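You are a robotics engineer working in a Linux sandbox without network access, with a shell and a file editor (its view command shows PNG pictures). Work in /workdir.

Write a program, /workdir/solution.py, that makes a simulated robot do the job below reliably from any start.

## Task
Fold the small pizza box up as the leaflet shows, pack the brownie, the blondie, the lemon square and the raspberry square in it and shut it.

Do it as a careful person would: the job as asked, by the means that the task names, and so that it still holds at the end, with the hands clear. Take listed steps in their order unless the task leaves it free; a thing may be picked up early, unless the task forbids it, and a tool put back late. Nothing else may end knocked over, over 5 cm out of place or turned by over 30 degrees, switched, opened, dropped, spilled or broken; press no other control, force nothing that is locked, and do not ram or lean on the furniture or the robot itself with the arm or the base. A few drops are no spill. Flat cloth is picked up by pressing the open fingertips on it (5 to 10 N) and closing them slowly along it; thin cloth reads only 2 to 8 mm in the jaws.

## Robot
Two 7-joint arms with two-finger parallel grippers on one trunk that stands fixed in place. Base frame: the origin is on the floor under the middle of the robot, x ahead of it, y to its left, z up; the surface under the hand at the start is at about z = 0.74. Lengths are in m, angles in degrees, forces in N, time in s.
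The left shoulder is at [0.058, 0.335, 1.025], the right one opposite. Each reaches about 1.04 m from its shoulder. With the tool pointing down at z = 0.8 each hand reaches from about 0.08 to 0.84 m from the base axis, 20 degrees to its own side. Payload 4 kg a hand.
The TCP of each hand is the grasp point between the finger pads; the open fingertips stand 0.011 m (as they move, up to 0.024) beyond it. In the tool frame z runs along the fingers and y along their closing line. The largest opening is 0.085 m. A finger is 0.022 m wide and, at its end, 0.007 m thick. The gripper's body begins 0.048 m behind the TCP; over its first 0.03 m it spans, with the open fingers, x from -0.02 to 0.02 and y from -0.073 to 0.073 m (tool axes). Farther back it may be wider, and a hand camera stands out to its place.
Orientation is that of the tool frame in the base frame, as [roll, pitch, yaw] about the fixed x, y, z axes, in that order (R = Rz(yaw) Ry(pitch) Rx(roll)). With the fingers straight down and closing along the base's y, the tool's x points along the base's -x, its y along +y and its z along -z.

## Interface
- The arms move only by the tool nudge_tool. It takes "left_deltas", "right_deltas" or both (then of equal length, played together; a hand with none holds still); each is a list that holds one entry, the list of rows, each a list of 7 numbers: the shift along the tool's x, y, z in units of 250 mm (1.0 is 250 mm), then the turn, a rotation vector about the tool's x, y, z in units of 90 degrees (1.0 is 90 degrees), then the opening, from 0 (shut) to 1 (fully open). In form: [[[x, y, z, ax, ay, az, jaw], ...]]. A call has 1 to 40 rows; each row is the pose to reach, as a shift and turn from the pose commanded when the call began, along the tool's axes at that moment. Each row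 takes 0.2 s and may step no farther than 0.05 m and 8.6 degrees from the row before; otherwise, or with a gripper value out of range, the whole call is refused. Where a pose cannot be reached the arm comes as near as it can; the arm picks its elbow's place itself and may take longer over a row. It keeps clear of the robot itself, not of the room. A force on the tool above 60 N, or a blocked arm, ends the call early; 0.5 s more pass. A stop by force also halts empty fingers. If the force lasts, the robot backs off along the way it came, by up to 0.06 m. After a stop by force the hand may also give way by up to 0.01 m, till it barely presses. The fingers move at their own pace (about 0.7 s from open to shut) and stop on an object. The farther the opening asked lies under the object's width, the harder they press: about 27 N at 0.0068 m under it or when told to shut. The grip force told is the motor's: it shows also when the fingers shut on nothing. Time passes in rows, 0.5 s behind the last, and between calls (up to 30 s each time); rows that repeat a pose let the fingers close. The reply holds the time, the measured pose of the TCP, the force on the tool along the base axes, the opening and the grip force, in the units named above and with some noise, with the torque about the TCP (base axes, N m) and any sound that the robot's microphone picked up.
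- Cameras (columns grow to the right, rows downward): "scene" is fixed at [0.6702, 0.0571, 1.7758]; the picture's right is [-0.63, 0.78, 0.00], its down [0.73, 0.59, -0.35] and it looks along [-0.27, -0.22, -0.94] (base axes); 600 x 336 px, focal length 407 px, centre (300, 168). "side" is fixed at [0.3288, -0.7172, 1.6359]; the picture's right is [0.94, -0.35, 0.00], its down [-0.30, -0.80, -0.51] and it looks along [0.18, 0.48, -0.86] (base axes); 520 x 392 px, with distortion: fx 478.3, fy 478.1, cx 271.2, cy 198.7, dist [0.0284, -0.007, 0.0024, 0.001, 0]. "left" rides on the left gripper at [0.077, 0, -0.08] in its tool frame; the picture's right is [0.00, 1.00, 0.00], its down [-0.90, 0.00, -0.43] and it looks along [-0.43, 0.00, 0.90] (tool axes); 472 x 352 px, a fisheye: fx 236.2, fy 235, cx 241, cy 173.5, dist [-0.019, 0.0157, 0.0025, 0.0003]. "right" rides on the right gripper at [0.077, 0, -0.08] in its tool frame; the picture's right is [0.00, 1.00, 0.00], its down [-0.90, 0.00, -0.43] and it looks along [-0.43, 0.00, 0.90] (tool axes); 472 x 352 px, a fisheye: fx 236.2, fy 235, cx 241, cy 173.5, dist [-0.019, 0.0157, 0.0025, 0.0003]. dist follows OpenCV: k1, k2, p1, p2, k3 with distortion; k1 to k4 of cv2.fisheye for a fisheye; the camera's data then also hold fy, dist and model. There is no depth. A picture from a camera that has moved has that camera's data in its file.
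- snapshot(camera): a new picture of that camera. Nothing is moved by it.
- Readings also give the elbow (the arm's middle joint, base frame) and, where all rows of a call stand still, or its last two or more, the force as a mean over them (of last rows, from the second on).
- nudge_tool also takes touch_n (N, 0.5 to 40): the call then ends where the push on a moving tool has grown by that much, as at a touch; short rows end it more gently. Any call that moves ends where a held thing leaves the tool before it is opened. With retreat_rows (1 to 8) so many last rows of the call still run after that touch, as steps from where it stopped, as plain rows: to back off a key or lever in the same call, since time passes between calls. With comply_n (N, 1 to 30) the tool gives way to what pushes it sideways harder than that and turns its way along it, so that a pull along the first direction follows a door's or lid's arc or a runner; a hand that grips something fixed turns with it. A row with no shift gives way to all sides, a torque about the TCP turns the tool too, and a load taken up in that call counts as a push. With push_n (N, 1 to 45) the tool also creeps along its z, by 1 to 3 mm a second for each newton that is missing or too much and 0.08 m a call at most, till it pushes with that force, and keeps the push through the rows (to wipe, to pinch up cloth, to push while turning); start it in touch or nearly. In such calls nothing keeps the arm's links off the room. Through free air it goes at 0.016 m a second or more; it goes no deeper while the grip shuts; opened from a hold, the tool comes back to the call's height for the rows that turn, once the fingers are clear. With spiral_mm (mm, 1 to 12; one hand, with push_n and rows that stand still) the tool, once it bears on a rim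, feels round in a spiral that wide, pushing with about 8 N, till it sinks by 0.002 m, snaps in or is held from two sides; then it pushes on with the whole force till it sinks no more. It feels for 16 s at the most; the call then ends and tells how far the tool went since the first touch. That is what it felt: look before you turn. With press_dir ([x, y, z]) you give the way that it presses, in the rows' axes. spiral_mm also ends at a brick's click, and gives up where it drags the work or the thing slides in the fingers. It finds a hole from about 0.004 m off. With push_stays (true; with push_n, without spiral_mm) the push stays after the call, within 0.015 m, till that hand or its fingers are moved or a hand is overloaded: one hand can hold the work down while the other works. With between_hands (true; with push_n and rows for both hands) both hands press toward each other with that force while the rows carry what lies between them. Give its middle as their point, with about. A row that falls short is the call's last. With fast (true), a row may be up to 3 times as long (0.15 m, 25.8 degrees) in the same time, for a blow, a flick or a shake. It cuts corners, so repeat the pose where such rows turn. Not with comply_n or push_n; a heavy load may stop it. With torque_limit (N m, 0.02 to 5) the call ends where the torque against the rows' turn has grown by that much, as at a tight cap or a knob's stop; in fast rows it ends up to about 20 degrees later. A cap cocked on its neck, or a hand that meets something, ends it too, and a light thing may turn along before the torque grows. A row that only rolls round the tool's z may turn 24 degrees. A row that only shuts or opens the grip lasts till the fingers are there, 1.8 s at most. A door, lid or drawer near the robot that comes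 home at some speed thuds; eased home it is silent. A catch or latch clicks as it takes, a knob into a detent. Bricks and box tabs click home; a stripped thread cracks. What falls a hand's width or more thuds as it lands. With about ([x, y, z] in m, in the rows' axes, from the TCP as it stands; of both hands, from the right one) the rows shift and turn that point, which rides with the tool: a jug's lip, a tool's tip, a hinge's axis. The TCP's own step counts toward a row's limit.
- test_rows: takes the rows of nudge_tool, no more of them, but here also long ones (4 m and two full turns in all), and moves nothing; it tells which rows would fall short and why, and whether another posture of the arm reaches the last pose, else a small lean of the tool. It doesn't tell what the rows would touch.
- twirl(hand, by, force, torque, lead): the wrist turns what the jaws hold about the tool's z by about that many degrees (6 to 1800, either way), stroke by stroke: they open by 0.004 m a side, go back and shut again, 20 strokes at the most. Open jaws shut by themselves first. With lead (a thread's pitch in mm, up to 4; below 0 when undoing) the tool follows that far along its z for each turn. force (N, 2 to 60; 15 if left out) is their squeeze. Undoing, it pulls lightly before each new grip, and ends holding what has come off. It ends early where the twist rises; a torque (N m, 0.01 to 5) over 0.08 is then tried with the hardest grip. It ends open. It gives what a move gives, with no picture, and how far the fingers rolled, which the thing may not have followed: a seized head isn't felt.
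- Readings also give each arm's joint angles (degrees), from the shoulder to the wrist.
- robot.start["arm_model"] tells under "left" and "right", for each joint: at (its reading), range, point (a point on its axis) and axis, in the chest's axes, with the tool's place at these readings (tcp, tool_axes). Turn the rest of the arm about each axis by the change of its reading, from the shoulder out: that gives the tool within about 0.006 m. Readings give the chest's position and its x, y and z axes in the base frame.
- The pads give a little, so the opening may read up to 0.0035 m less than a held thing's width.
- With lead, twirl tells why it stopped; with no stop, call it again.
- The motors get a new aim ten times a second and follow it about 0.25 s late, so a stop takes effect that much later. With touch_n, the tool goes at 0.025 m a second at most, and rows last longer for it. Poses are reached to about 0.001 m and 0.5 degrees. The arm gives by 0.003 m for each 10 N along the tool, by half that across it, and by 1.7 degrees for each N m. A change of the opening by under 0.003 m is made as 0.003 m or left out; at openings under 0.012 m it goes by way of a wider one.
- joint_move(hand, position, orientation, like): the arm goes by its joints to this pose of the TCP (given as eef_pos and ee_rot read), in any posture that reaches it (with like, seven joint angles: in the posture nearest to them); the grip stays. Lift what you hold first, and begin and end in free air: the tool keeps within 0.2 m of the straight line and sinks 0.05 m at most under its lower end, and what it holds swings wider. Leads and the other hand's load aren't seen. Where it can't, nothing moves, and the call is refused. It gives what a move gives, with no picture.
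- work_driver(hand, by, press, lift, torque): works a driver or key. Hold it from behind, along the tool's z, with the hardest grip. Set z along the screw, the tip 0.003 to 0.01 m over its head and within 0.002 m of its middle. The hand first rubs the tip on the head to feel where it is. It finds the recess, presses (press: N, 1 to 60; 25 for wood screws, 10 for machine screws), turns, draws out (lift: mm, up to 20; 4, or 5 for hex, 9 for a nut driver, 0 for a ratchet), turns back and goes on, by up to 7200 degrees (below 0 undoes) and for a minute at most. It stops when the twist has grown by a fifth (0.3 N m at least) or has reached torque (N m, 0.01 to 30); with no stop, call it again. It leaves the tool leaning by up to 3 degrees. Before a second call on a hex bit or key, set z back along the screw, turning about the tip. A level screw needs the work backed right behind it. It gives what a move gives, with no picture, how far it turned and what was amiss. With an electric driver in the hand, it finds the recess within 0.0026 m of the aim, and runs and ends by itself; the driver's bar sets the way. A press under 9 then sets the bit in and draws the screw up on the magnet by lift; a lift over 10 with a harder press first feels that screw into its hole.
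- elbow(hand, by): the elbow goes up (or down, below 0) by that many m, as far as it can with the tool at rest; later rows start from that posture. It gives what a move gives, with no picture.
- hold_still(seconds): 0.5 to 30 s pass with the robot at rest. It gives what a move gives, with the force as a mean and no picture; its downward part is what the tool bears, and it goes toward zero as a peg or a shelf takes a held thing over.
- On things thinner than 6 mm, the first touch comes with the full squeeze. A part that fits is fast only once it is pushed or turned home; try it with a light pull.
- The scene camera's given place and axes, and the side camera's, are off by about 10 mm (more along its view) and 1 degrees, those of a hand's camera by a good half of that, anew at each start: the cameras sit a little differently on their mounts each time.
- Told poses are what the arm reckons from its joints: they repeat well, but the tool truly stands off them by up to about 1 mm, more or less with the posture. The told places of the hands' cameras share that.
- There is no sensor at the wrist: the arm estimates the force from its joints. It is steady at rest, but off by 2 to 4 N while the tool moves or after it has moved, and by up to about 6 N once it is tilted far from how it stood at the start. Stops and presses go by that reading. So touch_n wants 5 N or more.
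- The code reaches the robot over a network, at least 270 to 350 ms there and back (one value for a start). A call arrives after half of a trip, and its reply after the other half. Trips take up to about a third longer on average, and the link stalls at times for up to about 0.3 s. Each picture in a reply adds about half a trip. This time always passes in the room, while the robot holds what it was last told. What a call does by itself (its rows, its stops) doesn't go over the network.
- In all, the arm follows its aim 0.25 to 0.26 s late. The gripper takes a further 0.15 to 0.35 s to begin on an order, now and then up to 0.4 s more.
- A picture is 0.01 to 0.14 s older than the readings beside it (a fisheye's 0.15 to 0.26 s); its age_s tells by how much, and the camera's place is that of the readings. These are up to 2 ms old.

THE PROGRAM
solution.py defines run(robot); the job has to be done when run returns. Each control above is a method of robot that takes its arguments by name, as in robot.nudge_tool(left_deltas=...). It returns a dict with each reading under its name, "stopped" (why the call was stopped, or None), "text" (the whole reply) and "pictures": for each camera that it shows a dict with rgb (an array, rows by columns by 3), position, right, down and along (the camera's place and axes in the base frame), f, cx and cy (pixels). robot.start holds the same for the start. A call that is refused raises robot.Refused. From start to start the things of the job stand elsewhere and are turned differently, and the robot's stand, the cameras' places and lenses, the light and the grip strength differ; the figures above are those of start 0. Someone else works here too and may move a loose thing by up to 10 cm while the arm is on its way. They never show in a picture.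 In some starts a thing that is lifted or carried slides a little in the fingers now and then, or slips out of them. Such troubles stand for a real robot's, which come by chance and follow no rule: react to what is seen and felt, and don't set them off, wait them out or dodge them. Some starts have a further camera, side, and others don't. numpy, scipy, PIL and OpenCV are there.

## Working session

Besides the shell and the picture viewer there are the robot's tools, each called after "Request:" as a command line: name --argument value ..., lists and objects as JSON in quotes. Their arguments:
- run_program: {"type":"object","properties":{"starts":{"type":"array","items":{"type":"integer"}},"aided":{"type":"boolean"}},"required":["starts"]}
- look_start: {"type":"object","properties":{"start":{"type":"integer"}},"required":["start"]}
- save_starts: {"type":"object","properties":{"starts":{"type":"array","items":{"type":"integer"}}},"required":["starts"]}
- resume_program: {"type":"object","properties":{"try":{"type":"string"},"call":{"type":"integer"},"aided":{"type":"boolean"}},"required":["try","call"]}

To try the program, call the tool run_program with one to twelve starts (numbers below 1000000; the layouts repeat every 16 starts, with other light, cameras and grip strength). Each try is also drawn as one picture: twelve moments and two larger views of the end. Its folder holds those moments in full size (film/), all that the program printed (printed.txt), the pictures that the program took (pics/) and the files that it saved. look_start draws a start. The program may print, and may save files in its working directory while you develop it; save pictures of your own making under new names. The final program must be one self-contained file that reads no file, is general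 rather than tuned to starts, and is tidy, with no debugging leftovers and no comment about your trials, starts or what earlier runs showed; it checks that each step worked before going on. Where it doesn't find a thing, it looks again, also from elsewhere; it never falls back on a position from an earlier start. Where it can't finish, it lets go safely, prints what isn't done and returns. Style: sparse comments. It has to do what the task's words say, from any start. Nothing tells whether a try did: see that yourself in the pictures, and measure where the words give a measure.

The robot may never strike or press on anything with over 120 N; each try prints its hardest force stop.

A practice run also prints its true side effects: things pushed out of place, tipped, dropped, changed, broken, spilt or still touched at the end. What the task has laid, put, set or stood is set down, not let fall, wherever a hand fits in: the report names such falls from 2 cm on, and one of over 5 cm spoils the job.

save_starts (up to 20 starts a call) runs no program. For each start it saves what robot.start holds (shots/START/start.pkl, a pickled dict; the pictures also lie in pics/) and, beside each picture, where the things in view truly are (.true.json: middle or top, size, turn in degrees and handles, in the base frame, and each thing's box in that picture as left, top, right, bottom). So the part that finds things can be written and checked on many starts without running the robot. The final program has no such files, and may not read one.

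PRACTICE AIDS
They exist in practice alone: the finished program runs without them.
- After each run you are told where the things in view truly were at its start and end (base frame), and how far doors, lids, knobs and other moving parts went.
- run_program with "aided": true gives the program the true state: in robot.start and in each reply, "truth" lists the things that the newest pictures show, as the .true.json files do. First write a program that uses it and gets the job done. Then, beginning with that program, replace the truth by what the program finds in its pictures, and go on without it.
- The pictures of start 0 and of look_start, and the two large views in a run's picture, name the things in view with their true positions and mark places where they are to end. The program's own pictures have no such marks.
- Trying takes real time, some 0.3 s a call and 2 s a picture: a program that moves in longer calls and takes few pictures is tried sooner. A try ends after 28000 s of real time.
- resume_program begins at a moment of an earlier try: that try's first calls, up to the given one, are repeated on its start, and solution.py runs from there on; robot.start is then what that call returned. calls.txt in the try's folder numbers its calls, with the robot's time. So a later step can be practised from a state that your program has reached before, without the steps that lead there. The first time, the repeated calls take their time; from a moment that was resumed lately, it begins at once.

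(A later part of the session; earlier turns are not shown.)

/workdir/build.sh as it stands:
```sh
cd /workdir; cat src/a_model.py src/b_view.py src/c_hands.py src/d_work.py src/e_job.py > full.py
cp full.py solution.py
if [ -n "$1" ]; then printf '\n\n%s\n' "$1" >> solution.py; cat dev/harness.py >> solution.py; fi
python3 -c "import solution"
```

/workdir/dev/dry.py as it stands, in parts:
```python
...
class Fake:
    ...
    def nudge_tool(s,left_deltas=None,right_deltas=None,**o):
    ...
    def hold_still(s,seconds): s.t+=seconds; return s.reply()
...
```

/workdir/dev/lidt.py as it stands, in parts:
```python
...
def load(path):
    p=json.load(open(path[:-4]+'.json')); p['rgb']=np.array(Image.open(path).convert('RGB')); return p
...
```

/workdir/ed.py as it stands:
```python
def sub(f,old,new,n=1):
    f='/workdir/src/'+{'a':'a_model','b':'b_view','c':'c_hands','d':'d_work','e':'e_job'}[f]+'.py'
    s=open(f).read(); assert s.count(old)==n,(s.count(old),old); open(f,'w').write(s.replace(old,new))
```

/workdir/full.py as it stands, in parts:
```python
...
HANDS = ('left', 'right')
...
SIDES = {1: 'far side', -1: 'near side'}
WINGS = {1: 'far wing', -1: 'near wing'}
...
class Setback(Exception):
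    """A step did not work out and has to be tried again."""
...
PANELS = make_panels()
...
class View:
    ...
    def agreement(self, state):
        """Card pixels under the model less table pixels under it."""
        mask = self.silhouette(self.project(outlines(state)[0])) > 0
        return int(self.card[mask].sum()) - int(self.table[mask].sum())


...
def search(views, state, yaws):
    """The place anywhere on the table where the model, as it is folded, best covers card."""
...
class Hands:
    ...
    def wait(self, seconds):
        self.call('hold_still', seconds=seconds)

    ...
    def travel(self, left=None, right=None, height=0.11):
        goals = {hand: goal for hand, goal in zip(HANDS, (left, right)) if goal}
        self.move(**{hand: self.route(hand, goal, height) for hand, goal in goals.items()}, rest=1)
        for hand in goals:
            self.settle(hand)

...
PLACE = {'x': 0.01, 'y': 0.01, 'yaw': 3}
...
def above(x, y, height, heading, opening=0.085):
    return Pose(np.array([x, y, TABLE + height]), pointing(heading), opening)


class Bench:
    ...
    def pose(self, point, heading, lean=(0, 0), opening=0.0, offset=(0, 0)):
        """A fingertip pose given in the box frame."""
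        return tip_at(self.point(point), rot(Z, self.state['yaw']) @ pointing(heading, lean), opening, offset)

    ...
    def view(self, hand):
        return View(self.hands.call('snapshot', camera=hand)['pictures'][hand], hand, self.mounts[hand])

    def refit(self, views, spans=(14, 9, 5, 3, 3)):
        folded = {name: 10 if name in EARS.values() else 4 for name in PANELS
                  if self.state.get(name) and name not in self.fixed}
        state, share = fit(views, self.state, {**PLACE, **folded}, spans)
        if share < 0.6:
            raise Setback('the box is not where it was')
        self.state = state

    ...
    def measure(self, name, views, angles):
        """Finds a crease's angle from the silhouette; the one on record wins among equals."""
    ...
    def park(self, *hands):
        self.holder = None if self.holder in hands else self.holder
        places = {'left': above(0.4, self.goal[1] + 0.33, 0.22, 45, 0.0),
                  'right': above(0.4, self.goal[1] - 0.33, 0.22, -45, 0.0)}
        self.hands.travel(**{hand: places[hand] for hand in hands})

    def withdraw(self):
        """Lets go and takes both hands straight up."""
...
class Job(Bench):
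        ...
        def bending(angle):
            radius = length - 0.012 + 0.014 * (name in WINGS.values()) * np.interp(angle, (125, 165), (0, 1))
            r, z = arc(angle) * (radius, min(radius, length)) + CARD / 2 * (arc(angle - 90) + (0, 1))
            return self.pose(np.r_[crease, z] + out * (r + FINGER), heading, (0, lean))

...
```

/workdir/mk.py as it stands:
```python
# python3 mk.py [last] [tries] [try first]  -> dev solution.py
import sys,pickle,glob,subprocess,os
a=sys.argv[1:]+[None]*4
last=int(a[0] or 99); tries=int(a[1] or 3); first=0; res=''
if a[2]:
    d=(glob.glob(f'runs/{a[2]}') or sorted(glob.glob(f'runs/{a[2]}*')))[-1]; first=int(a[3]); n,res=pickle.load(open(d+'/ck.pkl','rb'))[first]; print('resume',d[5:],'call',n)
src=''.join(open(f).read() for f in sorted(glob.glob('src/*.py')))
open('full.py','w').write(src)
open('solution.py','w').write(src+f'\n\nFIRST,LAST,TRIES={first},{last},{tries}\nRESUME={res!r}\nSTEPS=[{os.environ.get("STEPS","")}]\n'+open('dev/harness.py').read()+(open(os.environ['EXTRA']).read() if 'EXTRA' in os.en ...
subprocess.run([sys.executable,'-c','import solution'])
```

```bash
cd /workdir && grep -E -A40 "=== 17" runs/062_start22/log.txt | cut -c1-170; python3 -c "
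import pickle; d=pickle.load(open('runs/062_start22/ck.pkl','rb')); print({k:v[0] for k,v in d.items()})"
```

```text
=== 17 shut the lid (attempt 0) call 331 t=849
[332] 853s travel<shut  gl=0.0000/27.0 
   fit p45 err -2.1 0.3 0.3 sh0.85 fbe=81/87
[335] 856s shut   
[336] 862s shut   lid=18
[337] 863s shut   bw=90
[338] 866s shut  gr=0.0824/1.3 y=-0.168 brow=[0.422, -0.201, 0.755]/-91.0 blon=[0.424, -0.137, 0.755]/-91.0 lid=68 fbe=90
[339] 868s shut  gr=0.0705/0.4 lid=71
[340] 873s shut  gr=0.0708/1.0 y=-0.171 flap=119 bw=86 lid=77
[341] 874s shut  gr=0.0705/0.6 
[342] 876s shut  gr=0.0696/0.6 flap=115 lid=81
     !! stopped in row 1 (right hand): the held thing left the tool; the commanded pose is now the measured one
[343] 878s shut R[-2,-2,6] gr=0.0696/3.0 flap=112 lid=83
[344] 879s shut  gr=0.0687/0.7 flap=93 bw=88
     !! stopped in row 3 (right hand): the held thing left the tool; the commanded pose is now the measured one
[345] 881s shut  gr=0.0687/0.6 
[346] 882s shut  gr=0.0664/1.3 lid=93 flap=87
[347] 886s shut  gr=0.0664/1.5 
[348] 897s shut  gr=0.0664/1.4 
[349] 899s shut   
[350] 902s shut   
[351] 908s travel<shut  gr=0.0000/26.6 
[353] 920s shut   
   fit p47 err -0.7 1.0 0.3 sh0.86 lid=89/94
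   MEASURE lid 89 true 94
[356] 923s withdraw   
END yaw=-1 tilt=0 nbe=90 nw=102 bw=88 lid=94 ns=91 flap=85 fbe=90 fw=102 fs=91 nfe=90 fw=90 wt=93 iw=86 ffe=90 t=926 cpu=19
{10: 192, 11: 220, 12: 236, 13: 251, 14: 271, 15: 291, 16: 311, 17: 331}
```

```bash
cd /workdir && cat > /tmp/e1.py <<'EOF'
from ed import sub
sub('a', "X, Y, Z = np.eye(3)\n", "Y, Z = np.eye(3)[1:]\n")
sub('a', "OWNER = np.concatenate([[name] * len(panel.points) for name, panel in PANELS.items()])\n", "")
sub('b', '''def fit(views, state, free,''', '''def agreement(views, state):
    return sum(view.agreement(state) for view in views)


def crease_angle(views, state, name, angles):
    """A crease's angle from the silhouette; the one on record wins among equals."""
    on_record = state.get(name, 0)
    return max(angles, key=lambda angle: agreement(views, {**state, name: angle}) - abs(angle - on_record)) or 0.1


def fit(views, state, free,''')
sub('d', '''        """Finds a crease's angle from the silhouette; the one on record wins among equals."""
        on_record = self.state.get(name, 0)

        def score(angle):
            return sum(view.agreement({**self.state, name: angle}) for view in views) - abs(angle - on_record)

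        self.state[name] = max(angles, key=score) or 0.1
''', '''        self.state[name] = crease_angle(views, self.state, name, angles)
''')
sub('d', '''        """Clears the hands and finds the box anew from above, with the panel that was being folded."""
        self.withdraw()
        self.park(*HANDS)
        views = []
        for y, heading in ((0.05, -90), (-0.2, -90)):
            self.hands.travel(right=above(min(self.goal[0], 0.45), self.goal[1] + y, 0.34, heading))
            views.append(self.view('right'))
        self.park('right')
        self.state = search(views, self.state, self.state['yaw'] + np.arange(-60, 61, 4))
        self.state = fit(views, self.state, PLACE, (16, 12, 8, 5, 3))[0]
        if step in (*SIDES.values(), *WINGS.values(), 'flap'):
            self.measure(step, views, range(0, 106, 3))
        self.refit(views)
''', '''        """Clears the hands and finds the box anew from above, with the creases that the step was bending."""
        self.withdraw()
        self.park(*HANDS)
        views = []
        for y in (0.05, -0.2):
            self.hands.travel(right=above(min(self.goal[0], 0.45), self.goal[1] + y, 0.34, -90))
            views.append(self.view('right'))
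        self.park('right')
        guesses = [dict(self.state)]
        found = search(views, self.state, self.state['yaw'] + np.arange(-60, 61, 4))
        if np.hypot(found['x'] - self.state['x'], found['y'] - self.state['y']) < 0.15:
            guesses.append(found)
        for guess in guesses:
            guess.update(fit(views, guess, PLACE, (16, 12, 8, 5, 3))[0])
            for name in BENT_BY.get(step, ()):
                guess[name] = crease_angle(views, guess, name, range(0, 106, 3))
        self.state = max(guesses, key=partial(agreement, views))
        self.refit(views)
''')
sub('d', '''MOST_GIVE = 0.031  # an arm that stays much farther behind its aim counts as blocked
''', '''MOST_GIVE = 0.031  # an arm that stays much farther behind its aim counts as blocked
BENT_BY = {'shut the lid': ['lid', 'back wall', 'lid'],
           **{name: [name] for name in (*SIDES.values(), *WINGS.values(), 'flap')}}
''')
sub('e', '''    def shut(self, attempt):
        """The right hand swings''', '''    def close_lid(self):
        """The right hand swings''')
sub('e', '''        self.state.update({'back wall': 90, 'lid': 90, 'flap': 90})
        hands.travel(left=self.pose((0, 0.2, 0.1), 90), right=self.pose((0, -0.15, 0.1), -90))
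        hands.wait(10)
        if self.measure('lid', [self.view(hand) for hand in HANDS], range(0, 95, 2)) < 84:
            raise Setback('the lid is not shut')
''', '''        self.state.update({'back wall': 90, 'lid': 90, 'flap': 90})

    def shut(self, attempt):
        if self.state['lid'] < SHUT:
            self.close_lid()
        self.hands.travel(left=self.pose((0, 0.06, 0.2), 90, opening=0.085),
                          right=self.pose((0, -0.14, 0.26), -90, opening=0.085), height=0.2)
        self.hands.wait(10)
        views = [self.view(hand) for hand in HANDS]
        with suppress(Setback):
            self.refit(views)
        if self.measure('lid', views, range(0, 95, 2)) < SHUT:
            raise Setback('the lid is not shut')
''')
sub('e', '''SPOTS = [''', '''SHUT = 84  # least angle of the lid's crease at which the flap is still well inside the box
SPOTS = [''')
EOF
PYTHONPATH=. python3 /tmp/e1.py && sh build.sh && grep -n "OWNER" -r dev *.py | grep -v "^pure"
cat > solution.py <<'EOF'
import numpy as np
def show(r):
    print(r['time'], r['left_eef_pos'], r['left_grip_width'], r['left_gripper_force'], r['left_wrist_force'], [l for l in r['text'].split('\n') if 'stop' in l or 'heard' in l],
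          [(d['name'], d['centre'], d.get('size')) for d in r.get('truth') or [] if 'lemon' in d['name']])
def run(robot):
    show(robot.start)
    for _ in range(4): show(robot.hold_still(seconds=0.5))
    j = 0.0478 / 0.085
    for _ in range(4):
        show(robot.nudge_tool(left_deltas=[[[0, 0, -0.04, 0, 0, 0, j]] * 2]))
    for _ in range(3): show(robot.hold_still(seconds=0.5))
EOF
```

```text
(no output)
```

Request:
resume_program --try "063_start101" --call 334 --aided true

```text
start 101: the program ran to its end; ended at 870 s after 11 calls; force stops 0; side effects: lemon square was let fall 2 cm into its place; picture: runs/064_start101/film.png
truly, at the start (base frame, m): small pizza box middle [0.379, -0.205, 0.741], turned 161.0 degrees; brownie middle [0.579, 0.106, 0.762], turned 108.0 degrees; small pizza box inside top [0.378, -0.206, 0.743], turned 161.0 degrees; blondie middle [0.556, 0.188, 0.762], turned 101.0 degrees; lemon square middle [0.482, 0.079, 0.762], turned 103.0 degrees; raspberry square middle [0.46, 0.162, 0.762], turned 110.0 degrees; small pizza box left back ear middle [0.446, -0.352, 0.741], turned to 0.0 degrees (shut 90.0, open 0.0); small pizza box left side middle [0.485, -0.242, 0.741], turned to 0.0 degrees (shut 90.0, open 0.0); pizza box leaflet middle [0.713, -0.238, 0.873], turned -89.0 degrees; cooling board middle [0.519, 0.134, 0.745], turned 105.0 degrees; small pizza box left lid wing middle [0.398, -0.458, 0.741], turned to 0.0 degrees (shut 90.0, open 0.0); small pizza box back wall middle [0.34, -0.316, 0.741], turned to -0.0 degrees (shut 90.0, open 0.0); small pizza box left front ear middle [0.523, -0.131, 0.741], turned to -0.0 degrees (shut 90.0, open 0.0); small pizza box lid middle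 [0.303, -0.421, 0.741], turned to 0.0 degrees (shut 90.0, open 0.0); small pizza box front wall middle [0.417, -0.094, 0.741], turned to -0.0 degrees (shut 90.0, open 0.0); small pizza box right back ear middle [0.234, -0.278, 0.741], turned to 0.0 degrees (shut 90.0, open 0.0)
truly, at the end (base frame, m): small pizza box middle [0.431, -0.197, 0.741], turned 176.0 degrees; brownie middle [0.397, -0.23, 0.755], turned 86.0 degrees; small pizza box inside top [0.431, -0.199, 0.743], turned 176.0 degrees; blondie middle [0.466, -0.235, 0.755], turned 86.0 degrees; lemon square middle [0.481, 0.079, 0.762], turned 102.0 degrees; raspberry square middle [0.468, -0.17, 0.755], turned 86.0 degrees; small pizza box lid flap middle [0.412, -0.491, 0.859], turned to 61.1 degrees (shut 90.0, open 0.0); cooling board middle [0.519, 0.134, 0.745], turned 105.0 degrees; small pizza box wall top middle [0.437, -0.109, 0.793], turned to 90.1 degrees (shut 90.0, open 0.0); small pizza box front wall middle [0.437, -0.105, 0.767], turned to 89.5 degrees (shut 90.0, open 0.0); small pizza box left front ear middle [0.493, -0.112, 0.766], turned to 89.6 degrees (shut 90.0, open 0.0); small pizza box inner wall middle [0.437, -0.112, 0.767], turned to 89.1 degrees (shut 90.0, open 0.0); small pizza box right front ear middle [0.38, -0.105, 0.766], turned to 89.6 degrees (shut 90.0, open 0.0); small pizza box lid middle [0.417, -0.412, 0.802], turned to -2.2 degrees (shut 90.0, open 0.0); small pizza box right lid wing middle [0.34, -0.402, 0.821], turned to 102.5 degrees (shut 90.0, open 0.0); small pizza box left lid wing middle [0.496, -0.412, 0.821], turned to 101.5 degrees (shut 90.0, open 0.0)
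truly, parts that move: small pizza box left back ear turns from 90 (shut) to 0 (open) degrees: 0 at the start, -72.2 to 149.6 on the way, 88 at the end; small pizza box left side turns from 90 (shut) to 0 (open) degrees: 0 at the start, 0 to 158.9 on the way, 91.4 at the end; small pizza box left lid wing turns from 90 (shut) to 0 (open) degrees: 0 at the start, 0 to 169.6 on the way, 101.5 at the end; small pizza box back wall turns from 90 (shut) to 0 (open) degrees: -0 at the start, -0.2 to 90.5 on the way, 27.3 at the end; small pizza box left front ear turns from 90 (shut) to 0 (open) degrees: -0 at the start, -72.2 to 147.7 on the way, 89.6 at the end; small pizza box lid turns from 90 (shut) to 0 (open) degrees: 0 at the start, -2.2 to 0.1 on the way, -2.2 at the end; small pizza box front wall turns from 90 (shut) to 0 (open) degrees: -0 at the start, -0 to 90.7 on the way, 89.5 at the end; small pizza box right back ear turns from 90 (shut) to 0 (open) degrees: 0 at the start, -71 to 150.1 on the way, 88 at the end
854.9 [0.4709, 0.0412, 0.8093] 0.0475 0.1 [0.3, -0.2, 1.2] ['stopped in row 4 (left hand): the held thing left the tool; the commanded pose is now the measured one'] [('lemon square', [0.481, 0.079, 0.762], [0.052, 0.052, 0.024])]
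856.2 [0.4709, 0.0411, 0.8092] 0.0475 0.0 [1.2, 0.5, 1.2] [] [('lemon square', [0.481, 0.079, 0.762], [0.052, 0.052, 0.024])]
857.6 [0.471, 0.041, 0.8093] 0.0475 0.2 [1.2, 0.6, 1.1] [] [('lemon square', [0.481, 0.079, 0.762], [0.052, 0.052, 0.024])]
859.0 [0.471, 0.041, 0.8093] 0.0475 0.1 [1.3, 0.5, 1.1] [] [('lemon square', [0.481, 0.079, 0.762], [0.052, 0.052, 0.024])]
860.3 [0.471, 0.041, 0.8093] 0.0475 0.1 [1.3, 0.6, 1.2] [] [('lemon square', [0.481, 0.079, 0.762], [0.052, 0.052, 0.024])]
861.6 [0.4708, 0.041, 0.8195] 0.0475 0.0 [0.1, -0.2, 0.7] [] [('lemon square', [0.481, 0.079, 0.762], [0.052, 0.052, 0.024])]
862.9 [0.471, 0.0407, 0.8298] 0.0475 0.1 [1.7, -2.1, -1.2] [] [('lemon square', [0.481, 0.079, 0.762], [0.052, 0.052, 0.024])]
864.1 [0.4706, 0.0411, 0.8397] 0.0475 0.1 [-0.4, -1.0, 0.0] [] [('lemon square', [0.481, 0.079, 0.762], [0.052, 0.052, 0.024])]
865.4 [0.4707, 0.0407, 0.8497] 0.0475 0.0 [-0.3, -1.0, -0.7] [] [('lemon square', [0.481, 0.079, 0.762], [0.052, 0.052, 0.024])]
866.9 [0.4707, 0.0408, 0.8495] 0.0475 0.0 [-0.4, -1.0, -0.7] [] [('lemon square', [0.481, 0.079, 0.762], [0.052, 0.052, 0.024])]
868.2 [0.4707, 0.0408, 0.8495] 0.0475 0.1 [-0.4, -1.1, -0.7] [] [('lemon square', [0.481, 0.079, 0.762], [0.052, 0.052, 0.024])]
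869.6 [0.4707, 0.0408, 0.8495] 0.0475 0.0 [-0.5, -1.2, -0.7] [] [('lemon square', [0.481, 0.079, 0.762], [0.052, 0.052, 0.024])]
```

```bash
cd /workdir && sh build.sh && diff pure_063.py solution.py; ls runs | tail -3
```

```text
13c13
< X, Y, Z = np.eye(3)
---
> Y, Z = np.eye(3)[1:]
122d121
< OWNER = np.concatenate([[name] * len(panel.points) for name, panel in PANELS.items()])
213a213,222
> def agreement(views, state):
>     return sum(view.agreement(state) for view in views)
> 
> 
> def crease_angle(views, state, name, angles):
>     """A crease's angle from the silhouette; the one on record wins among equals."""
>     on_record = state.get(name, 0)
>     return max(angles, key=lambda angle: agreement(views, {**state, name: angle}) - abs(angle - on_record)) or 0.1
> 
> 
523a533,534
> BENT_BY = {'shut the lid': ['lid', 'back wall', 'lid'],
>            **{name: [name] for name in (*SIDES.values(), *WINGS.values(), 'flap')}}
581,587c592
<         """Finds a crease's angle from the silhouette; the one on record wins among equals."""
<         on_record = self.state.get(name, 0)
< 
<         def score(angle):
<             return sum(view.agreement({**self.state, name: angle}) for view in views) - abs(angle - on_record)
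< 
<         self.state[name] = max(angles, key=score) or 0.1
---
>         self.state[name] = crease_angle(views, self.state, name, angles)
657c662
<         """Clears the hands and finds the box anew from above, with the panel that was being folded."""
---
>         """Clears the hands and finds the box anew from above, with the creases that the step was bending."""
661,662c666,667
<         for y, heading in ((0.05, -90), (-0.2, -90)):
<             self.hands.travel(right=above(min(self.goal[0], 0.45), self.goal[1] + y, 0.34, heading))
---
>         for y in (0.05, -0.2):
>             self.hands.travel(right=above(min(self.goal[0], 0.45), self.goal[1] + y, 0.34, -90))
665,668c670,678
<         self.state = search(views, self.state, self.state['yaw'] + np.arange(-60, 61, 4))
<         self.state = fit(views, self.state, PLACE, (16, 12, 8, 5, 3))[0]
<         if step in (*SIDES.values(), *WINGS.values(), 'flap'):
<             self.measure(step, views, range(0, 106, 3))
---
>         guesses = [dict(self.state)]
>         found = search(views, self.state, self.state['yaw'] + np.arange(-60, 61, 4))
>         if np.hypot(found['x'] - self.state['x'], found['y'] - self.state['y']) < 0.15:
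>             guesses.append(found)
>         for guess in guesses:
>             guess.update(fit(views, guess, PLACE, (16, 12, 8, 5, 3))[0])
>             for name in BENT_BY.get(step, ()):
>                 guess[name] = crease_angle(views, guess, name, range(0, 106, 3))
>         self.state = max(guesses, key=partial(agreement, views))
751a762
> SHUT = 84  # least angle of the lid's crease at which the flap is still well inside the box
1152c1163
<     def shut(self, attempt):
---
>     def close_lid(self):
1189,1191c1200,1210
<         hands.travel(left=self.pose((0, 0.2, 0.1), 90), right=self.pose((0, -0.15, 0.1), -90))
<         hands.wait(10)
<         if self.measure('lid', [self.view(hand) for hand in HANDS], range(0, 95, 2)) < 84:
---
> 
>     def shut(self, attempt):
>         if self.state['lid'] < SHUT:
>             self.close_lid()
>         self.hands.travel(left=self.pose((0, 0.06, 0.2), 90, opening=0.085),
>                           right=self.pose((0, -0.14, 0.26), -90, opening=0.085), height=0.2)
>         self.hands.wait(10)
>         views = [self.view(hand) for hand in HANDS]
>         with suppress(Setback):
>             self.refit(views)
>         if self.measure('lid', views, range(0, 95, 2)) < SHUT:
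063_start98
063_start99
064_start101
```

```bash
cd /workdir && cat > dev/x3.py <<'EOF'

_close = Job.close_lid
_once = [True]
def _c2(self):
    if not _once[0]:
        return _close(self)
    _once[0] = False
    move, n = self.hands.move, [0]
    def m(left=None, right=None, **k):
        n[0] += 1
        if MODE == 'notuck' and 6 <= n[0] <= 10:
            left = None
            if right is None: return True
        if MODE == 'mid' and n[0] == 5:
            raise Setback('sabotage')
        return move(left=left, right=right, **k)
    self.hands.move = m
    try: _close(self)
    finally: del self.hands.move
Job.close_lid = _c2
EOF
cat > x3.sh <<'EOF'
EXTRA=dev/x3.py python3 mk.py 17 4 062_start22 17; echo "MODE='$1'" >> solution.py
EOF
sh x3.sh notuck
```

```text
resume 062_start22 call 331
```

Request:
resume_program --try "062_start22" --call 331 --aided true

```text
start 22: the program ran to its end; ended at 1193 s after 118 calls; force stops 0; side effects: none; picture: runs/065_start22/film.png
truly, at the start (base frame, m): small pizza box middle [0.524, -0.15, 0.741], turned 171.0 degrees; brownie middle [0.453, 0.239, 0.762], turned -107.0 degrees; small pizza box inside top [0.523, -0.152, 0.743], turned 171.0 degrees; blondie middle [0.423, 0.159, 0.762], turned -114.0 degrees; lemon square middle [0.547, 0.205, 0.762], turned -112.0 degrees; raspberry square middle [0.517, 0.124, 0.762], turned -105.0 degrees; small pizza box front wall middle [0.541, -0.034, 0.741], turned to -0.0 degrees (shut 90.0, open 0.0); small pizza box left side middle [0.635, -0.167, 0.741], turned to 0.0 degrees (shut 90.0, open 0.0); small pizza box right side middle [0.413, -0.133, 0.741], turned to 0.0 degrees (shut 90.0, open 0.0); small pizza box wall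 top middle [0.545, -0.005, 0.741], turned to -0.0 degrees (shut 90.0, open 0.0); small pizza box back wall middle [0.506, -0.266, 0.741], turned to -0.0 degrees (shut 90.0, open 0.0); small pizza box left front ear middle [0.652, -0.05, 0.741], turned to -0.0 degrees (shut 90.0, open 0.0); small pizza box right front ear middle [0.43, -0.017, 0.741], turned to -0.0 degrees (shut 90.0, open 0.0); cooling board middle [0.485, 0.182, 0.745], turned -110.0 degrees; small pizza box inner wall middle [0.55, 0.023, 0.741], turned to 0.0 degrees (shut 90.0, open 0.0); small pizza box left back ear middle [0.617, -0.282, 0.741], turned to 0.0 degrees (shut 90.0, open 0.0)
truly, at the end (base frame, m): small pizza box middle [0.459, -0.16, 0.741], turned -180.0 degrees; brownie middle [0.426, -0.195, 0.755], turned -89.0 degrees; small pizza box inside top [0.459, -0.161, 0.743], turned -180.0 degrees; blondie middle [0.425, -0.131, 0.755], turned -90.0 degrees; lemon square middle [0.496, -0.13, 0.755], turned -90.0 degrees; raspberry square middle [0.497, -0.195, 0.755], turned -90.0 degrees; small pizza box lid flap middle [0.459, -0.108, 0.913], turned to -20.4 degrees (shut 90.0, open 0.0); small pizza box lid middle [0.459, -0.189, 0.844], turned to 61.1 degrees (shut 90.0, open 0.0); small pizza box right lid wing middle [0.381, -0.175, 0.83], turned to 101.8 degrees (shut 90.0, open 0.0); small pizza box left lid wing middle [0.537, -0.174, 0.83], turned to 101.5 degrees (shut 90.0, open 0.0); small pizza box wall top middle [0.459, -0.071, 0.792], turned to 92.9 degrees (shut 90.0, open 0.0); small pizza box inner wall middle [0.459, -0.075, 0.767], turned to 86.2 degrees (shut 90.0, open 0.0); small pizza box front wall middle [0.459, -0.068, 0.767], turned to 89.5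 degrees (shut 90.0, open 0.0); small pizza box right side middle [0.373, -0.16, 0.767], turned to 91.4 degrees (shut 90.0, open 0.0); small pizza box left side middle [0.545, -0.16, 0.767], turned to 91.2 degrees (shut 90.0, open 0.0); small pizza box back wall middle [0.459, -0.255, 0.767], turned to 82.2 degrees (shut 90.0, open 0.0)
truly, parts that move: small pizza box front wall turns from 90 (shut) to 0 (open) degrees: -0 at the start, -0 to 90.5 on the way, 89.5 at the end; small pizza box left side turns from 90 (shut) to 0 (open) degrees: 0 at the start, 0 to 91.4 on the way, 91.2 at the end; small pizza box right side turns from 90 (shut) to 0 (open) degrees: 0 at the start, 0 to 91.4 on the way, 91.4 at the end; small pizza box wall top turns from 90 (shut) to 0 (open) degrees: -0 at the start, -0 to 93.4 on the way, 92.9 at the end; small pizza box back wall turns from 90 (shut) to 0 (open) degrees: -0 at the start, -0.1 to 90.5 on the way, 82.2 at the end; small pizza box left front ear turns from 90 (shut) to 0 (open) degrees: -0 at the start, -0 to -0 on the way, -0 at the end; small pizza box right front ear turns from 90 (shut) to 0 (open) degrees: -0 at the start, -0 to -0 on the way, -0 at the end; small pizza box inner wall turns from 90 (shut) to 0 (open) degrees: 0 at the start, 0 to 86.2 on the way, 86.2 at the end
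shut the lid: the lid is not shut
shut the lid: the lid is not shut
shut the lid: the lid is not shut
shut the lid: the lid is not shut
Not done: shut the lid
```

```bash
cd /workdir && cut -c1-170 runs/065_start22/log.txt | head -90; cat show.py
```

```text
=== 17 shut the lid (attempt 0) call 331 t=849
[332] 853s m<travel  gl=0.0000/26.8 
   fit p1 err -1.1 0.7 0.1 sh0.89 fbe=81/87
[335] 856s m<close_lid   
[336] 861s m<close_lid   lid=18 bw=90
[337] 862s m<close_lid   y=-0.171
[338] 866s m<close_lid  gr=0.0829/1.5 lid=69 fbe=90
[339] 868s m<close_lid  gr=0.0708/0.6 y=-0.169 lid=72
[340] 869s m<close_lid  gr=0.0713/1.2 x=0.458 brow=[0.424, -0.202, 0.755]/-90.0 lid=74
[341] 870s m<close_lid  gr=0.0684/0.6 lid=79
[342] 871s m<close_lid  gr=0.0679/0.4 lid=82
[343] 874s m<close_lid   
[344] 876s m<close_lid R[-3,1,12] gr=0.0676/4.8 lid=88 flap=26
[345] 880s m<close_lid L[0,0,9] R[-1,0,8] gr=0.0667/2.9 flap=-24 bw=88 lid=92
[346] 891s close_lid<shut L[0,-1,8] R[-1,0,8] gr=0.0667/2.9 flap=-32
[347] 893s m<close_lid L[0,0,9]  
[348] 896s m<close_lid   flap=-6 lid=83
[349] 901s travel<shut   lid=60 bw=82
[351] 914s shut   
   fit p3 err 0.0 0.7 0.0 sh0.64 lid=93/60 flap=90/-5 fbe=84/90
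   fit p3 err -0.5 0.8 0.2 sh0.86 flap=90/-5 fbe=84/90
   MEASURE lid 59 true 60
   SETBACK the lid is not shut
[354] 917s withdraw<regroup   
[356] 922s travel<park  gl=0.0000/26.3 gr=0.0000/17.1 
[361] 933s travel<park  gr=0.0000/26.5 
   fit p5 err -0.3 -0.7 0.5 sh0.75 flap=90/-5 fbe=84/89
=== 17 shut the lid (attempt 1) call 361 t=933
   fit p7 err -1.1 0.6 0.4 sh0.81 flap=90/-5 fbe=83/89
[365] 942s close_lid<shut   
[366] 947s close_lid<shut   
[367] 949s close_lid<shut   
[368] 952s close_lid<shut  gr=0.0821/0.7 bw=86 lid=76
[369] 954s close_lid<shut  gr=0.0713/0.4 blon=[0.425, -0.138, 0.755]/-91.0 lemo=[0.495, -0.138, 0.755]/-91.0 rasp=[0.495, -0.202, 0.755]/-91.0
[370] 958s close_lid<shut L[0,13,3] R[0,-12,0] gr=0.0731/6.6 y=-0.176 brow=[0.425, -0.209, 0.755]/-91.0 blon=[0.426, -0.146, 0.755]/-91.0 lemo=[0.497, -0.146, 0.755]/-91.
[371] 960s close_lid<shut L[1,12,2] R[0,-13,-1] gr=0.0719/6.7 flap=-68
[372] 962s close_lid<shut L[1,10,3] R[0,-12,-2] gr=0.0708/6.2 y=-0.174 lid=91
[373] 963s close_lid<shut L[0,7,4] R[-1,-9,-1] gr=0.0705/3.9 blon=[0.425, -0.142, 0.755]/-91.0
[374] 965s close_lid<shut  gr=0.0693/0.3 y=-0.167 brow=[0.424, -0.201, 0.755]/-90.0 blon=[0.424, -0.137, 0.755]/-90.0 lemo=[0.495, -0.137, 0.755]/-90.0 rasp=[0.495, -0.20
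[375] 967s close_lid<shut R[-3,-1,10] gr=0.0679/4.6 bw=88 lid=91
[376] 970s close_lid<shut L[-1,-2,7] R[-3,-1,8] gr=0.0673/2.7 flap=-38
[377] 981s close_lid<shut L[0,-2,6] R[-3,-1,8] gr=0.0673/2.9 yaw=0 flap=-44 lid=93
[378] 983s close_lid<shut L[0,-1,7]  
[379] 986s close_lid<shut   flap=-21 lid=83
[380] 992s travel<shut   lid=61 bw=82
[382] 1005s shut   
   fit p9 err 0.4 1.1 -0.6 sh0.65 lid=93/61 flap=90/-20
   fit p9 err -0.2 1.1 -0.4 sh0.88 flap=90/-20
   MEASURE lid 60 true 61
   SETBACK the lid is not shut
[385] 1008s withdraw<regroup   
[387] 1013s travel<park  gl=0.0000/26.8 gr=0.0000/26.2 
[392] 1024s travel<park  gr=0.0000/26.4 
   fit p11 err 0.1 0.9 -0.1 sh0.75 flap=90/-20 fbe=84/89
=== 17 shut the lid (attempt 2) call 392 t=1024
   fit p13 err -0.2 0.7 -0.3 sh0.84 flap=90/-20 fbe=83/89
[396] 1032s close_lid<shut   
[397] 1038s close_lid<shut   
[398] 1039s close_lid<shut   
[399] 1042s close_lid<shut  gr=0.0821/0.4 bw=86 lid=75
[400] 1044s close_lid<shut   y=-0.163 lemo=[0.495, -0.133, 0.755]/-90.0
[401] 1049s close_lid<shut  gr=0.0713/0.8 y=-0.165 flap=-53
[402] 1051s close_lid<shut  gr=0.0705/1.8 y=-0.162 brow=[0.425, -0.197, 0.755]/-90.0 blon=[0.425, -0.133, 0.755]/-90.0 rasp=[0.496, -0.197, 0.755]/-90.0
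     !! stopped in row 2 (right hand): the held thing left the tool; the commanded pose is now the measured one
[403] 1053s close_lid<shut R[-2,-2,7] gr=0.0705/3.0 flap=-61 lid=80
[404] 1054s close_lid<shut R[-2,-1,8] gr=0.0699/2.9 flap=-66 lid=83
[405] 1056s close_lid<shut  gr=0.0696/0.5 flap=-21 lid=85
[406] 1058s close_lid<shut R[-3,1,9] gr=0.0679/3.6 bw=88 lid=92
[407] 1062s close_lid<shut L[1,-2,7] R[-2,0,8] gr=0.0676/2.1 flap=-41
[408] 1073s close_lid<shut L[1,-2,6] R[-2,0,7] gr=0.0673/2.5 flap=-46
[409] 1075s close_lid<shut L[1,-1,7]  
[410] 1078s close_lid<shut   flap=-21 lid=83
[411] 1084s travel<shut   lid=61 bw=82
[413] 1096s shut   
   fit p15 err 1.0 1.2 -0.2 sh0.66 lid=93/61 flap=90/-21
   fit p15 err 0.5 1.2 -0.1 sh0.88 flap=90/-21
   MEASURE lid 59 true 61
   SETBACK the lid is not shut
[416] 1099s withdraw<regroup   
[418] 1104s travel<park  gl=0.0000/27.0 gr=0.0000/24.6 
[423] 1115s travel<park  gr=0.0000/26.7 
   fit p17 err 0.6 0.2 0.1 sh0.72 flap=90/-21 fbe=84/89
=== 17 shut the lid (attempt 3) call 423 t=1115
   fit p19 err -0.5 0.9 0.1 sh0.85 flap=90/-21 fbe=83/89 nbe=81/89
[427] 1123s close_lid<shut   
[428] 1129s close_lid<shut   
[429] 1130s close_lid<shut   
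[430] 1134s close_lid<shut   bw=86 lid=76
[431] 1136s close_lid<shut  gr=0.0708/0.6 y=-0.159
[432] 1140s close_lid<shut  gr=0.0713/1.2 y=-0.161 flap=-57
# python3 show.py RUN "[idx]" cols scale : pictures with the model at the estimated state before the fit (magenta)
import sys
exec(open('/workdir/dev/vt.py').read())
d=sorted(glob.glob(f'/workdir/runs/{sys.argv[1]}*'))[-1]
P=pickle.load(open(d+'/pics.pkl','rb')); ims=[]
for i in eval(sys.argv[2]):
    p=P[i]; v=View(p,p['cam'],p['mount']); st=p['truth'] if len(sys.argv)>5 else p['state']
    ims.append(draw(v,st,float(sys.argv[4]),14,p['cam'][0]+' '+p['tag']))
sheet(ims,int(sys.argv[3]))
```

```bash
cd /workdir && for r in runs/061_start* runs/060_start1; do echo "== $r"; grep -A24 "=== 17" $r/log.txt | grep -v "!!\|fit\|===" | sed -n 6,16p | sed -E 's/ (brow|blon|lemo|rasp)=\[[^]]*\]\/[-0-9.]*//g; s/ shut//' | cut -c1-90; done | head -150; python3 show.py 065 "[2,3,4,5]" 2 1.3
```

```text
== runs/061_start16
[346] 869s   lid=70
[347] 873s  gr=0.0708/1.3 y=-0.180 flap=120 bw=86 lid=77
[348] 874s  gr=0.0708/0.6 lid=79
[349] 876s R[1,-2,6] gr=0.0708/1.2 flap=117
[350] 877s R[1,-2,6] gr=0.0688/2.9 flap=113 lid=83
[351] 880s  gr=0.0683/1.6 lid=85 flap=92
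[352] 882s  gr=0.0655/2.0 bw=88 lid=94 flap=85
[353] 885s  gr=0.0655/1.5 
[354] 896s  gr=0.0655/1.7 
[355] 898s   
[356] 901s   
== runs/061_start17
[344] 843s  gr=0.0704/0.3 lid=70
[345] 847s  gr=0.0708/1.1 y=-0.139 flap=120 bw=86 lid=77
[346] 848s  gr=0.0708/0.8 
[347] 850s  gr=0.0696/4.3 flap=117 lid=81
[348] 852s  gr=0.0684/1.0 flap=111
[349] 854s  gr=0.0684/1.3 bw=88 lid=84 flap=93
[350] 856s  gr=0.0664/5.5 lid=94 flap=86
[351] 860s  gr=0.0664/5.3 
[352] 871s  gr=0.0664/6.0 
[353] 873s   
[354] 875s   
== runs/061_start19
[347] 876s   lid=71
[348] 880s  gr=0.0709/0.9 y=-0.165 flap=122 bw=86 lid=78
[349] 881s  gr=0.0709/0.5 lid=80
[350] 883s R[1,-1,7] gr=0.0698/3.9 flap=119
[351] 884s R[-1,-3,6] gr=0.0695/3.0 flap=116 lid=83
[352] 885s  gr=0.0691/0.9 flap=91 lid=86
[353] 887s   
[354] 889s  gr=0.0655/2.4 bw=89 lid=93 flap=87
[355] 893s  gr=0.0655/2.4 
[356] 903s R[0,0,6] gr=0.0655/2.3 
[357] 905s   
== runs/061_start20
[353] 881s  gr=0.0714/0.4 lid=68
[354] 886s L[3,4,-2] gr=0.0714/0.3 y=-0.182 flap=121 bw=86 lid=76
[355] 887s  gr=0.0714/0.9 
[356] 888s  gr=0.0686/2.0 lid=80
[357] 889s  gr=0.0686/2.0 flap=114 lid=82
[358] 892s  gr=0.0686/1.3 flap=92
[359] 893s  gr=0.0659/1.0 bw=88 lid=94 flap=86
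[360] 897s  gr=0.0659/1.1 
[361] 908s  gr=0.0659/0.5
[362] 910s   
[363] 914s   
== runs/061_start21
[361] 918s  gr=0.0707/0.4 lid=71
[362] 922s L[0,2,6] gr=0.0712/0.6 y=-0.194 flap=118 bw=86 lid=77
[363] 925s  gr=0.0699/1.0 
[364] 926s R[-1,-1,6] gr=0.0705/1.6 lid=79
[365] 928s R[-1,-1,6] gr=0.0684/2.1 flap=112 lid=83
[366] 930s  gr=0.0681/1.4 lid=85 flap=91
[367] 932s R[-2,0,7] gr=0.0660/1.4 lid=94 flap=85
[368] 936s R[-1,0,7] gr=0.0660/1.8 
[369] 947s R[-1,0,7] gr=0.0660/1.5 
[370] 949s   
[371] 952s   
== runs/061_start22
== runs/061_start23
[339] 846s  gr=0.0703/0.6 lid=71
[340] 850s  gr=0.0707/0.5 y=-0.158 flap=118 bw=86 lid=78
[341] 852s  gr=0.0700/0.9 yaw=-4
[342] 854s R[-4,-5,5] gr=0.0707/3.1 lid=80
[343] 855s R[-2,-5,6] gr=0.0703/7.1 flap=110 lid=83
[344] 857s  gr=0.0683/2.5 bw=89 flap=94
[345] 859s  gr=0.0679/1.0 
[346] 861s R[-5,-4,5] gr=0.0661/4.3 lid=93 flap=87
[347] 864s R[-5,-4,5] gr=0.0661/3.5 
[348] 875s R[-5,-4,5] gr=0.0661/3.5 
[349] 877s   
== runs/061_start26
[328] 836s  gr=0.0703/0.3 lid=72
[329] 841s R[0,-6,1] gr=0.0703/0.7 y=-0.116 yaw=-3 flap=121 bw=86 lid=78
[330] 842s R[-1,-6,4] gr=0.0703/0.7 
[331] 844s  gr=0.0700/2.0 lid=81
[332] 846s  gr=0.0683/1.4 flap=111 lid=84
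[333] 848s  gr=0.0683/0.4 bw=89 flap=94
[334] 850s R[-2,-1,5] gr=0.0661/3.2 lid=93 flap=87
[335] 854s R[-2,0,6] gr=0.0661/3.2 
[336] 865s  gr=0.0661/3.3 yaw=-2
[337] 867s   
[338] 870s   
== runs/061_start27
[339] 838s  gr=0.0704/0.5 lid=69
[340] 842s  gr=0.0704/1.0 y=-0.168 yaw=-4 flap=119 bw=86 lid=76
[341] 844s  gr=0.0704/1.0 lid=78
[342] 845s R[-1,-2,5] gr=0.0691/1.8 
[343] 846s R[-1,-2,6] gr=0.0691/2.0 flap=111 lid=82
[344] 848s L[4,0,-4] gr=0.0688/1.1 flap=92
[345] 850s R[-2,-1,5] gr=0.0663/1.6 bw=88 lid=94 flap=86
[346] 854s R[-2,-1,5] gr=0.0663/1.1 
[347] 865s R[-2,-1,5] gr=0.0663/1.5 
[348] 867s   
[349] 870s   
== runs/061_start29
[343] 844s  gr=0.0712/0.6 lid=69
[344] 849s  gr=0.0712/0.3 y=-0.133 yaw=2 flap=118 bw=86 lid=76
[345] 850s  gr=0.0712/1.2 
[346] 851s R[0,-1,6] gr=0.0692/4.3 flap=115 lid=80
[347] 852s  gr=0.0689/2.3 flap=110 lid=82
[348] 855s  gr=0.0684/1.2 flap=92
[349] 856s  gr=0.0655/0.4 yaw=3 bw=88 lid=94 flap=85
[350] 860s  gr=0.0655/0.5 
[351] 871s  gr=0.0655/0.9 
[352] 873s   
[353] 876s   
== runs/061_start31
[336] 824s R[-6,-3,3] gr=0.0705/0.4 lid=70
[337] 828s R[-4,-3,3]  y=-0.170 flap=120 bw=86 lid=77
[338] 829s R[-3,-4,3] gr=0.0705/0.8 
[339] 832s  gr=0.0693/0.5 y=-0.172 flap=113 lid=80
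[340] 834s R[-6,-3,8] gr=0.0680/7.9 flap=110 lid=83
[341] 835s  gr=0.0688/1.3 y=-0.174 flap=94 bw=89
[342] 837s R[-2,-4,4] gr=0.0688/1.7 
[343] 839s R[-3,-4,8] gr=0.0605/10.8 x=0.444 y=-0.170 lid=92 flap=89
[344] 843s R[-3,-2,5] gr=0.0668/1.6 
[345] 854s R[-3,-2,5] gr=0.0668/1.4 
[346] 856s   flap=86 lid=94
== runs/061_start34
[354] 908s   lid=69
[355] 913s   y=-0.206 flap=120 bw=86 lid=77
[356] 915s   
[357] 916s R[1,-2,6] gr=0.0704/1.7 flap=118 lid=80
[358] 918s R[1,-3,7] gr=0.0684/3.0 flap=114 lid=84
[359] 920s R[3,-1,5] gr=0.0680/1.8 flap=92
[360] 921s  gr=0.0677/0.9 
[361] 924s R[-1,-1,8] gr=0.0661/2.7 bw=88 lid=94 flap=86
[362] 927s R[-1,-2,8] gr=0.0661/2.6 
[363] 938s R[-1,-1,8] gr=0.0661/2.9 
[364] 940s   
== runs/060_start1
```

View /workdir/pics/a.png

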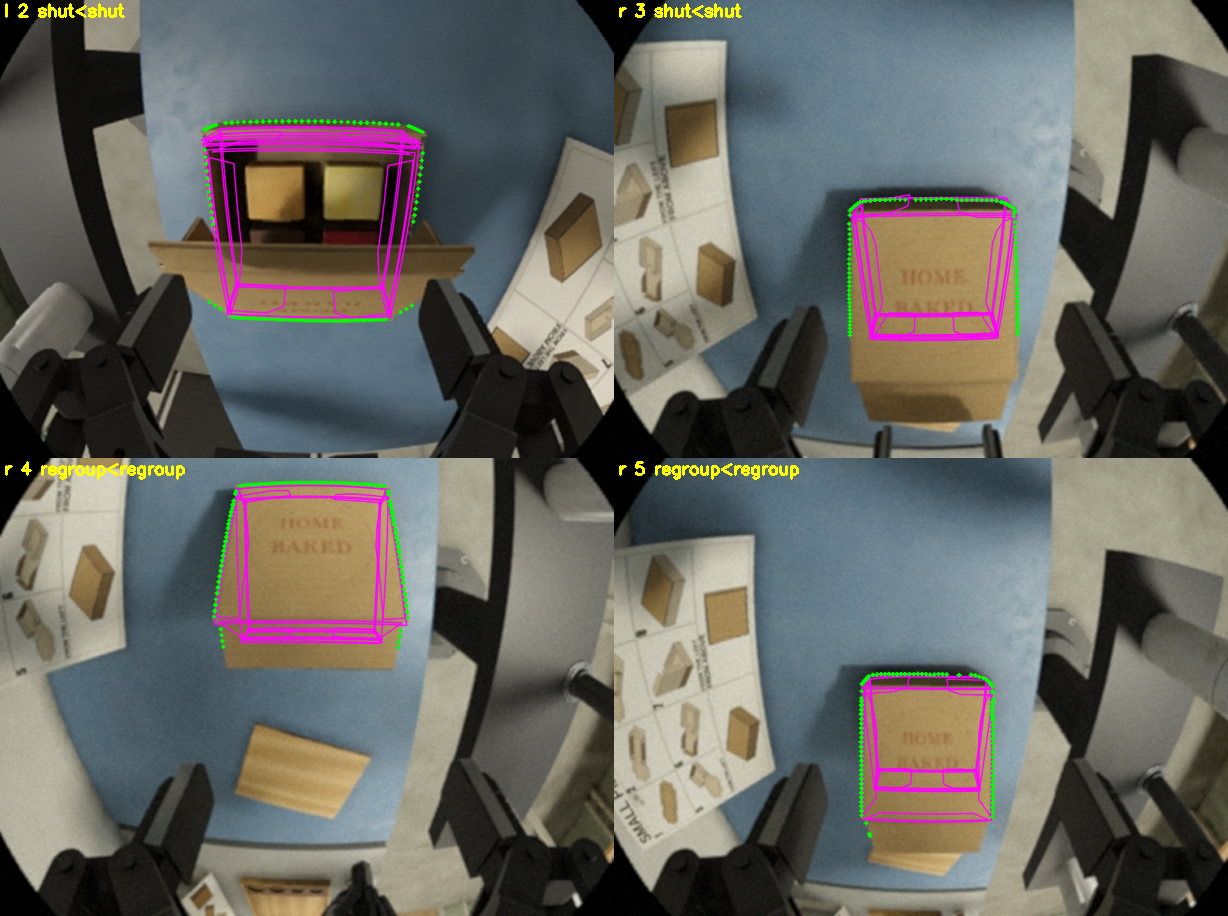

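```bash
cd /workdir && cat > /tmp/e2.py <<'EOF'
from ed import sub
sub('e', '''        with suppress(Setback):
            self.refit(views)
        if self.measure('lid', views, range(0, 95, 2)) < SHUT:
''', '''        self.refit(views)
        if self.measure('lid', views, range(74, 95, 2)) < SHUT:
''')
EOF
PYTHONPATH=. python3 /tmp/e2.py && sh x3.sh mid
```

```text
resume 062_start22 call 331
```

Request:
resume_program --try "062_start22" --call 331 --aided true

```text
start 22: the program ran to its end; ended at 959 s after 39 calls; force stops 0; side effects: none; picture: runs/066_start22/film.png
truly, at the start (base frame, m): small pizza box middle [0.524, -0.15, 0.741], turned 171.0 degrees; brownie middle [0.453, 0.239, 0.762], turned -107.0 degrees; small pizza box inside top [0.523, -0.152, 0.743], turned 171.0 degrees; blondie middle [0.423, 0.159, 0.762], turned -114.0 degrees; lemon square middle [0.547, 0.205, 0.762], turned -112.0 degrees; raspberry square middle [0.517, 0.124, 0.762], turned -105.0 degrees; small pizza box front wall middle [0.541, -0.034, 0.741], turned to -0.0 degrees (shut 90.0, open 0.0); small pizza box left side middle [0.635, -0.167, 0.741], turned to 0.0 degrees (shut 90.0, open 0.0); small pizza box right side middle [0.413, -0.133, 0.741], turned to 0.0 degrees (shut 90.0, open 0.0); small pizza box wall top middle [0.545, -0.005, 0.741], turned to -0.0 degrees (shut 90.0, open 0.0); small pizza box back wall middle [0.506, -0.266, 0.741], turned to -0.0 degrees (shut 90.0, open 0.0); small pizza box left front ear middle [0.652, -0.05, 0.741], turned to -0.0 degrees (shut 90.0, open 0.0); small pizza box right front ear middle [0.43, -0.017, 0.741], turned to -0.0 degrees (shut 90.0, open 0.0); cooling board middle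 [0.485, 0.182, 0.745], turned -110.0 degrees; small pizza box inner wall middle [0.55, 0.023, 0.741], turned to 0.0 degrees (shut 90.0, open 0.0); small pizza box left back ear middle [0.617, -0.282, 0.741], turned to 0.0 degrees (shut 90.0, open 0.0)
truly, at the end (base frame, m): small pizza box middle [0.458, -0.168, 0.741], turned 179.0 degrees; brownie middle [0.424, -0.201, 0.755], turned -90.0 degrees; small pizza box inside top [0.458, -0.169, 0.743], turned 179.0 degrees; blondie middle [0.425, -0.137, 0.755], turned -91.0 degrees; lemon square middle [0.496, -0.138, 0.755], turned -91.0 degrees; raspberry square middle [0.495, -0.201, 0.755], turned -91.0 degrees; small pizza box wall top middle [0.46, -0.079, 0.792], turned to 93.0 degrees (shut 90.0, open 0.0); small pizza box lid middle [0.458, -0.175, 0.789], turned to 94.5 degrees (shut 90.0, open 0.0); small pizza box inner wall middle [0.46, -0.083, 0.767], turned to 86.2 degrees (shut 90.0, open 0.0); small pizza box front wall middle [0.46, -0.076, 0.767], turned to 89.5 degrees (shut 90.0, open 0.0); small pizza box lid flap middle [0.459, -0.088, 0.765], turned to 85.3 degrees (shut 90.0, open 0.0); small pizza box right lid wing middle [0.38, -0.171, 0.77], turned to 102.3 degrees (shut 90.0, open 0.0); small pizza box left lid wing middle [0.536, -0.173, 0.77], turned to 102.0 degrees (shut 90.0, open 0.0); small pizza box right side middle [0.372, -0.166, 0.767], turned to 91.4 degrees (shut 90.0, open 0.0); small pizza box left side middle [0.544, -0.169, 0.767], turned to 91.2 degrees (shut 90.0, open 0.0); small pizza box back wall middle [0.457, -0.26, 0.767], turned to 87.7 degrees (shut 90.0, open 0.0)
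truly, parts that move: small pizza box front wall turns from 90 (shut) to 0 (open) degrees: -0 at the start, -0 to 89.5 on the way, 89.5 at the end; small pizza box left side turns from 90 (shut) to 0 (open) degrees: 0 at the start, 0 to 91.2 on the way, 91.2 at the end; small pizza box right side turns from 90 (shut) to 0 (open) degrees: 0 at the start, 0 to 91.4 on the way, 91.4 at the end; small pizza box wall top turns from 90 (shut) to 0 (open) degrees: -0 at the start, -0 to 93 on the way, 93 at the end; small pizza box back wall turns from 90 (shut) to 0 (open) degrees: -0 at the start, -0 to 90.5 on the way, 87.7 at the end; small pizza box left front ear turns from 90 (shut) to 0 (open) degrees: -0 at the start, -0 to -0 on the way, -0 at the end; small pizza box right front ear turns from 90 (shut) to 0 (open) degrees: -0 at the start, -0 to -0 on the way, -0 at the end; small pizza box inner wall turns from 90 (shut) to 0 (open) degrees: 0 at the start, 0 to 86.2 on the way, 86.2 at the end
shut the lid: sabotage
The box is folded, packed and shut.
```

```bash
cd /workdir && sed -E 's/ (brow|blon|lemo|rasp)=\[[^]]*\]\/[-0-9.]*//g' runs/066_start22/log.txt | cut -c1-150 | head -70; sh build.sh
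```

```text
=== 17 shut the lid (attempt 0) call 331 t=849
[332] 853s m<travel  gl=0.0000/26.4 
   fit p1 err -1.1 0.6 0.1 sh0.86 fbe=81/87
[335] 855s m<close_lid   
[336] 861s m<close_lid   x=0.458 y=-0.171 lid=18 bw=90
[337] 862s m<close_lid   
   SETBACK sabotage
[338] 864s withdraw<regroup   
[339] 866s travel<withdraw   lid=14 fbe=90
[340] 871s travel<park   lid=5 bw=40
[345] 882s travel<park  gr=0.0000/23.8 
   fit p3 err 2.0 1.5 -0.3 sh1.00 bw=25/40 lid=24/5 fbe=82/90
=== 17 shut the lid (attempt 1) call 345 t=882
   fit p5 err -1.2 0.9 -0.2 sh0.89 bw=26/40 lid=24/5 fbe=81/90
[349] 891s close_lid<shut   fbe=88
[350] 896s close_lid<shut   lid=19 bw=90
[351] 898s close_lid<shut   
[352] 901s close_lid<shut  gr=0.0824/1.4 y=-0.165 lid=67 fbe=90
[353] 903s close_lid<shut  gr=0.0705/0.3 lid=70
[354] 908s close_lid<shut  gr=0.0705/0.4 y=-0.167 flap=119 bw=86 lid=76
[355] 909s close_lid<shut  gr=0.0708/0.8 
[356] 910s close_lid<shut R[-1,-2,6] gr=0.0693/4.1 flap=117 lid=80
[357] 912s close_lid<shut R[-1,-2,7] gr=0.0687/2.4 flap=113 lid=82
[358] 914s close_lid<shut  gr=0.0684/2.2 flap=92
[359] 916s close_lid<shut  gr=0.0664/3.6 bw=88 lid=94 flap=85
[360] 920s close_lid<shut  gr=0.0664/3.2 
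[361] 931s close_lid<shut  gr=0.0661/3.4 
[362] 933s close_lid<shut   
[363] 936s close_lid<shut   
[366] 954s shut   
   fit p7 err 0.7 1.4 0.2 sh1.00 lid=88/94 fbe=84/90
   fit p7 err 0.7 1.5 0.2 sh1.00 lid=88/94 fbe=84/90
   MEASURE lid 88 true 94
[369] 957s withdraw   
END yaw=-1 tilt=0 nbe=90 nw=102 bw=88 lid=94 ns=91 flap=85 fbe=90 fw=102 fs=91 nfe=90 fw=90 wt=93 iw=86 ffe=90 t=959 cpu=2
```

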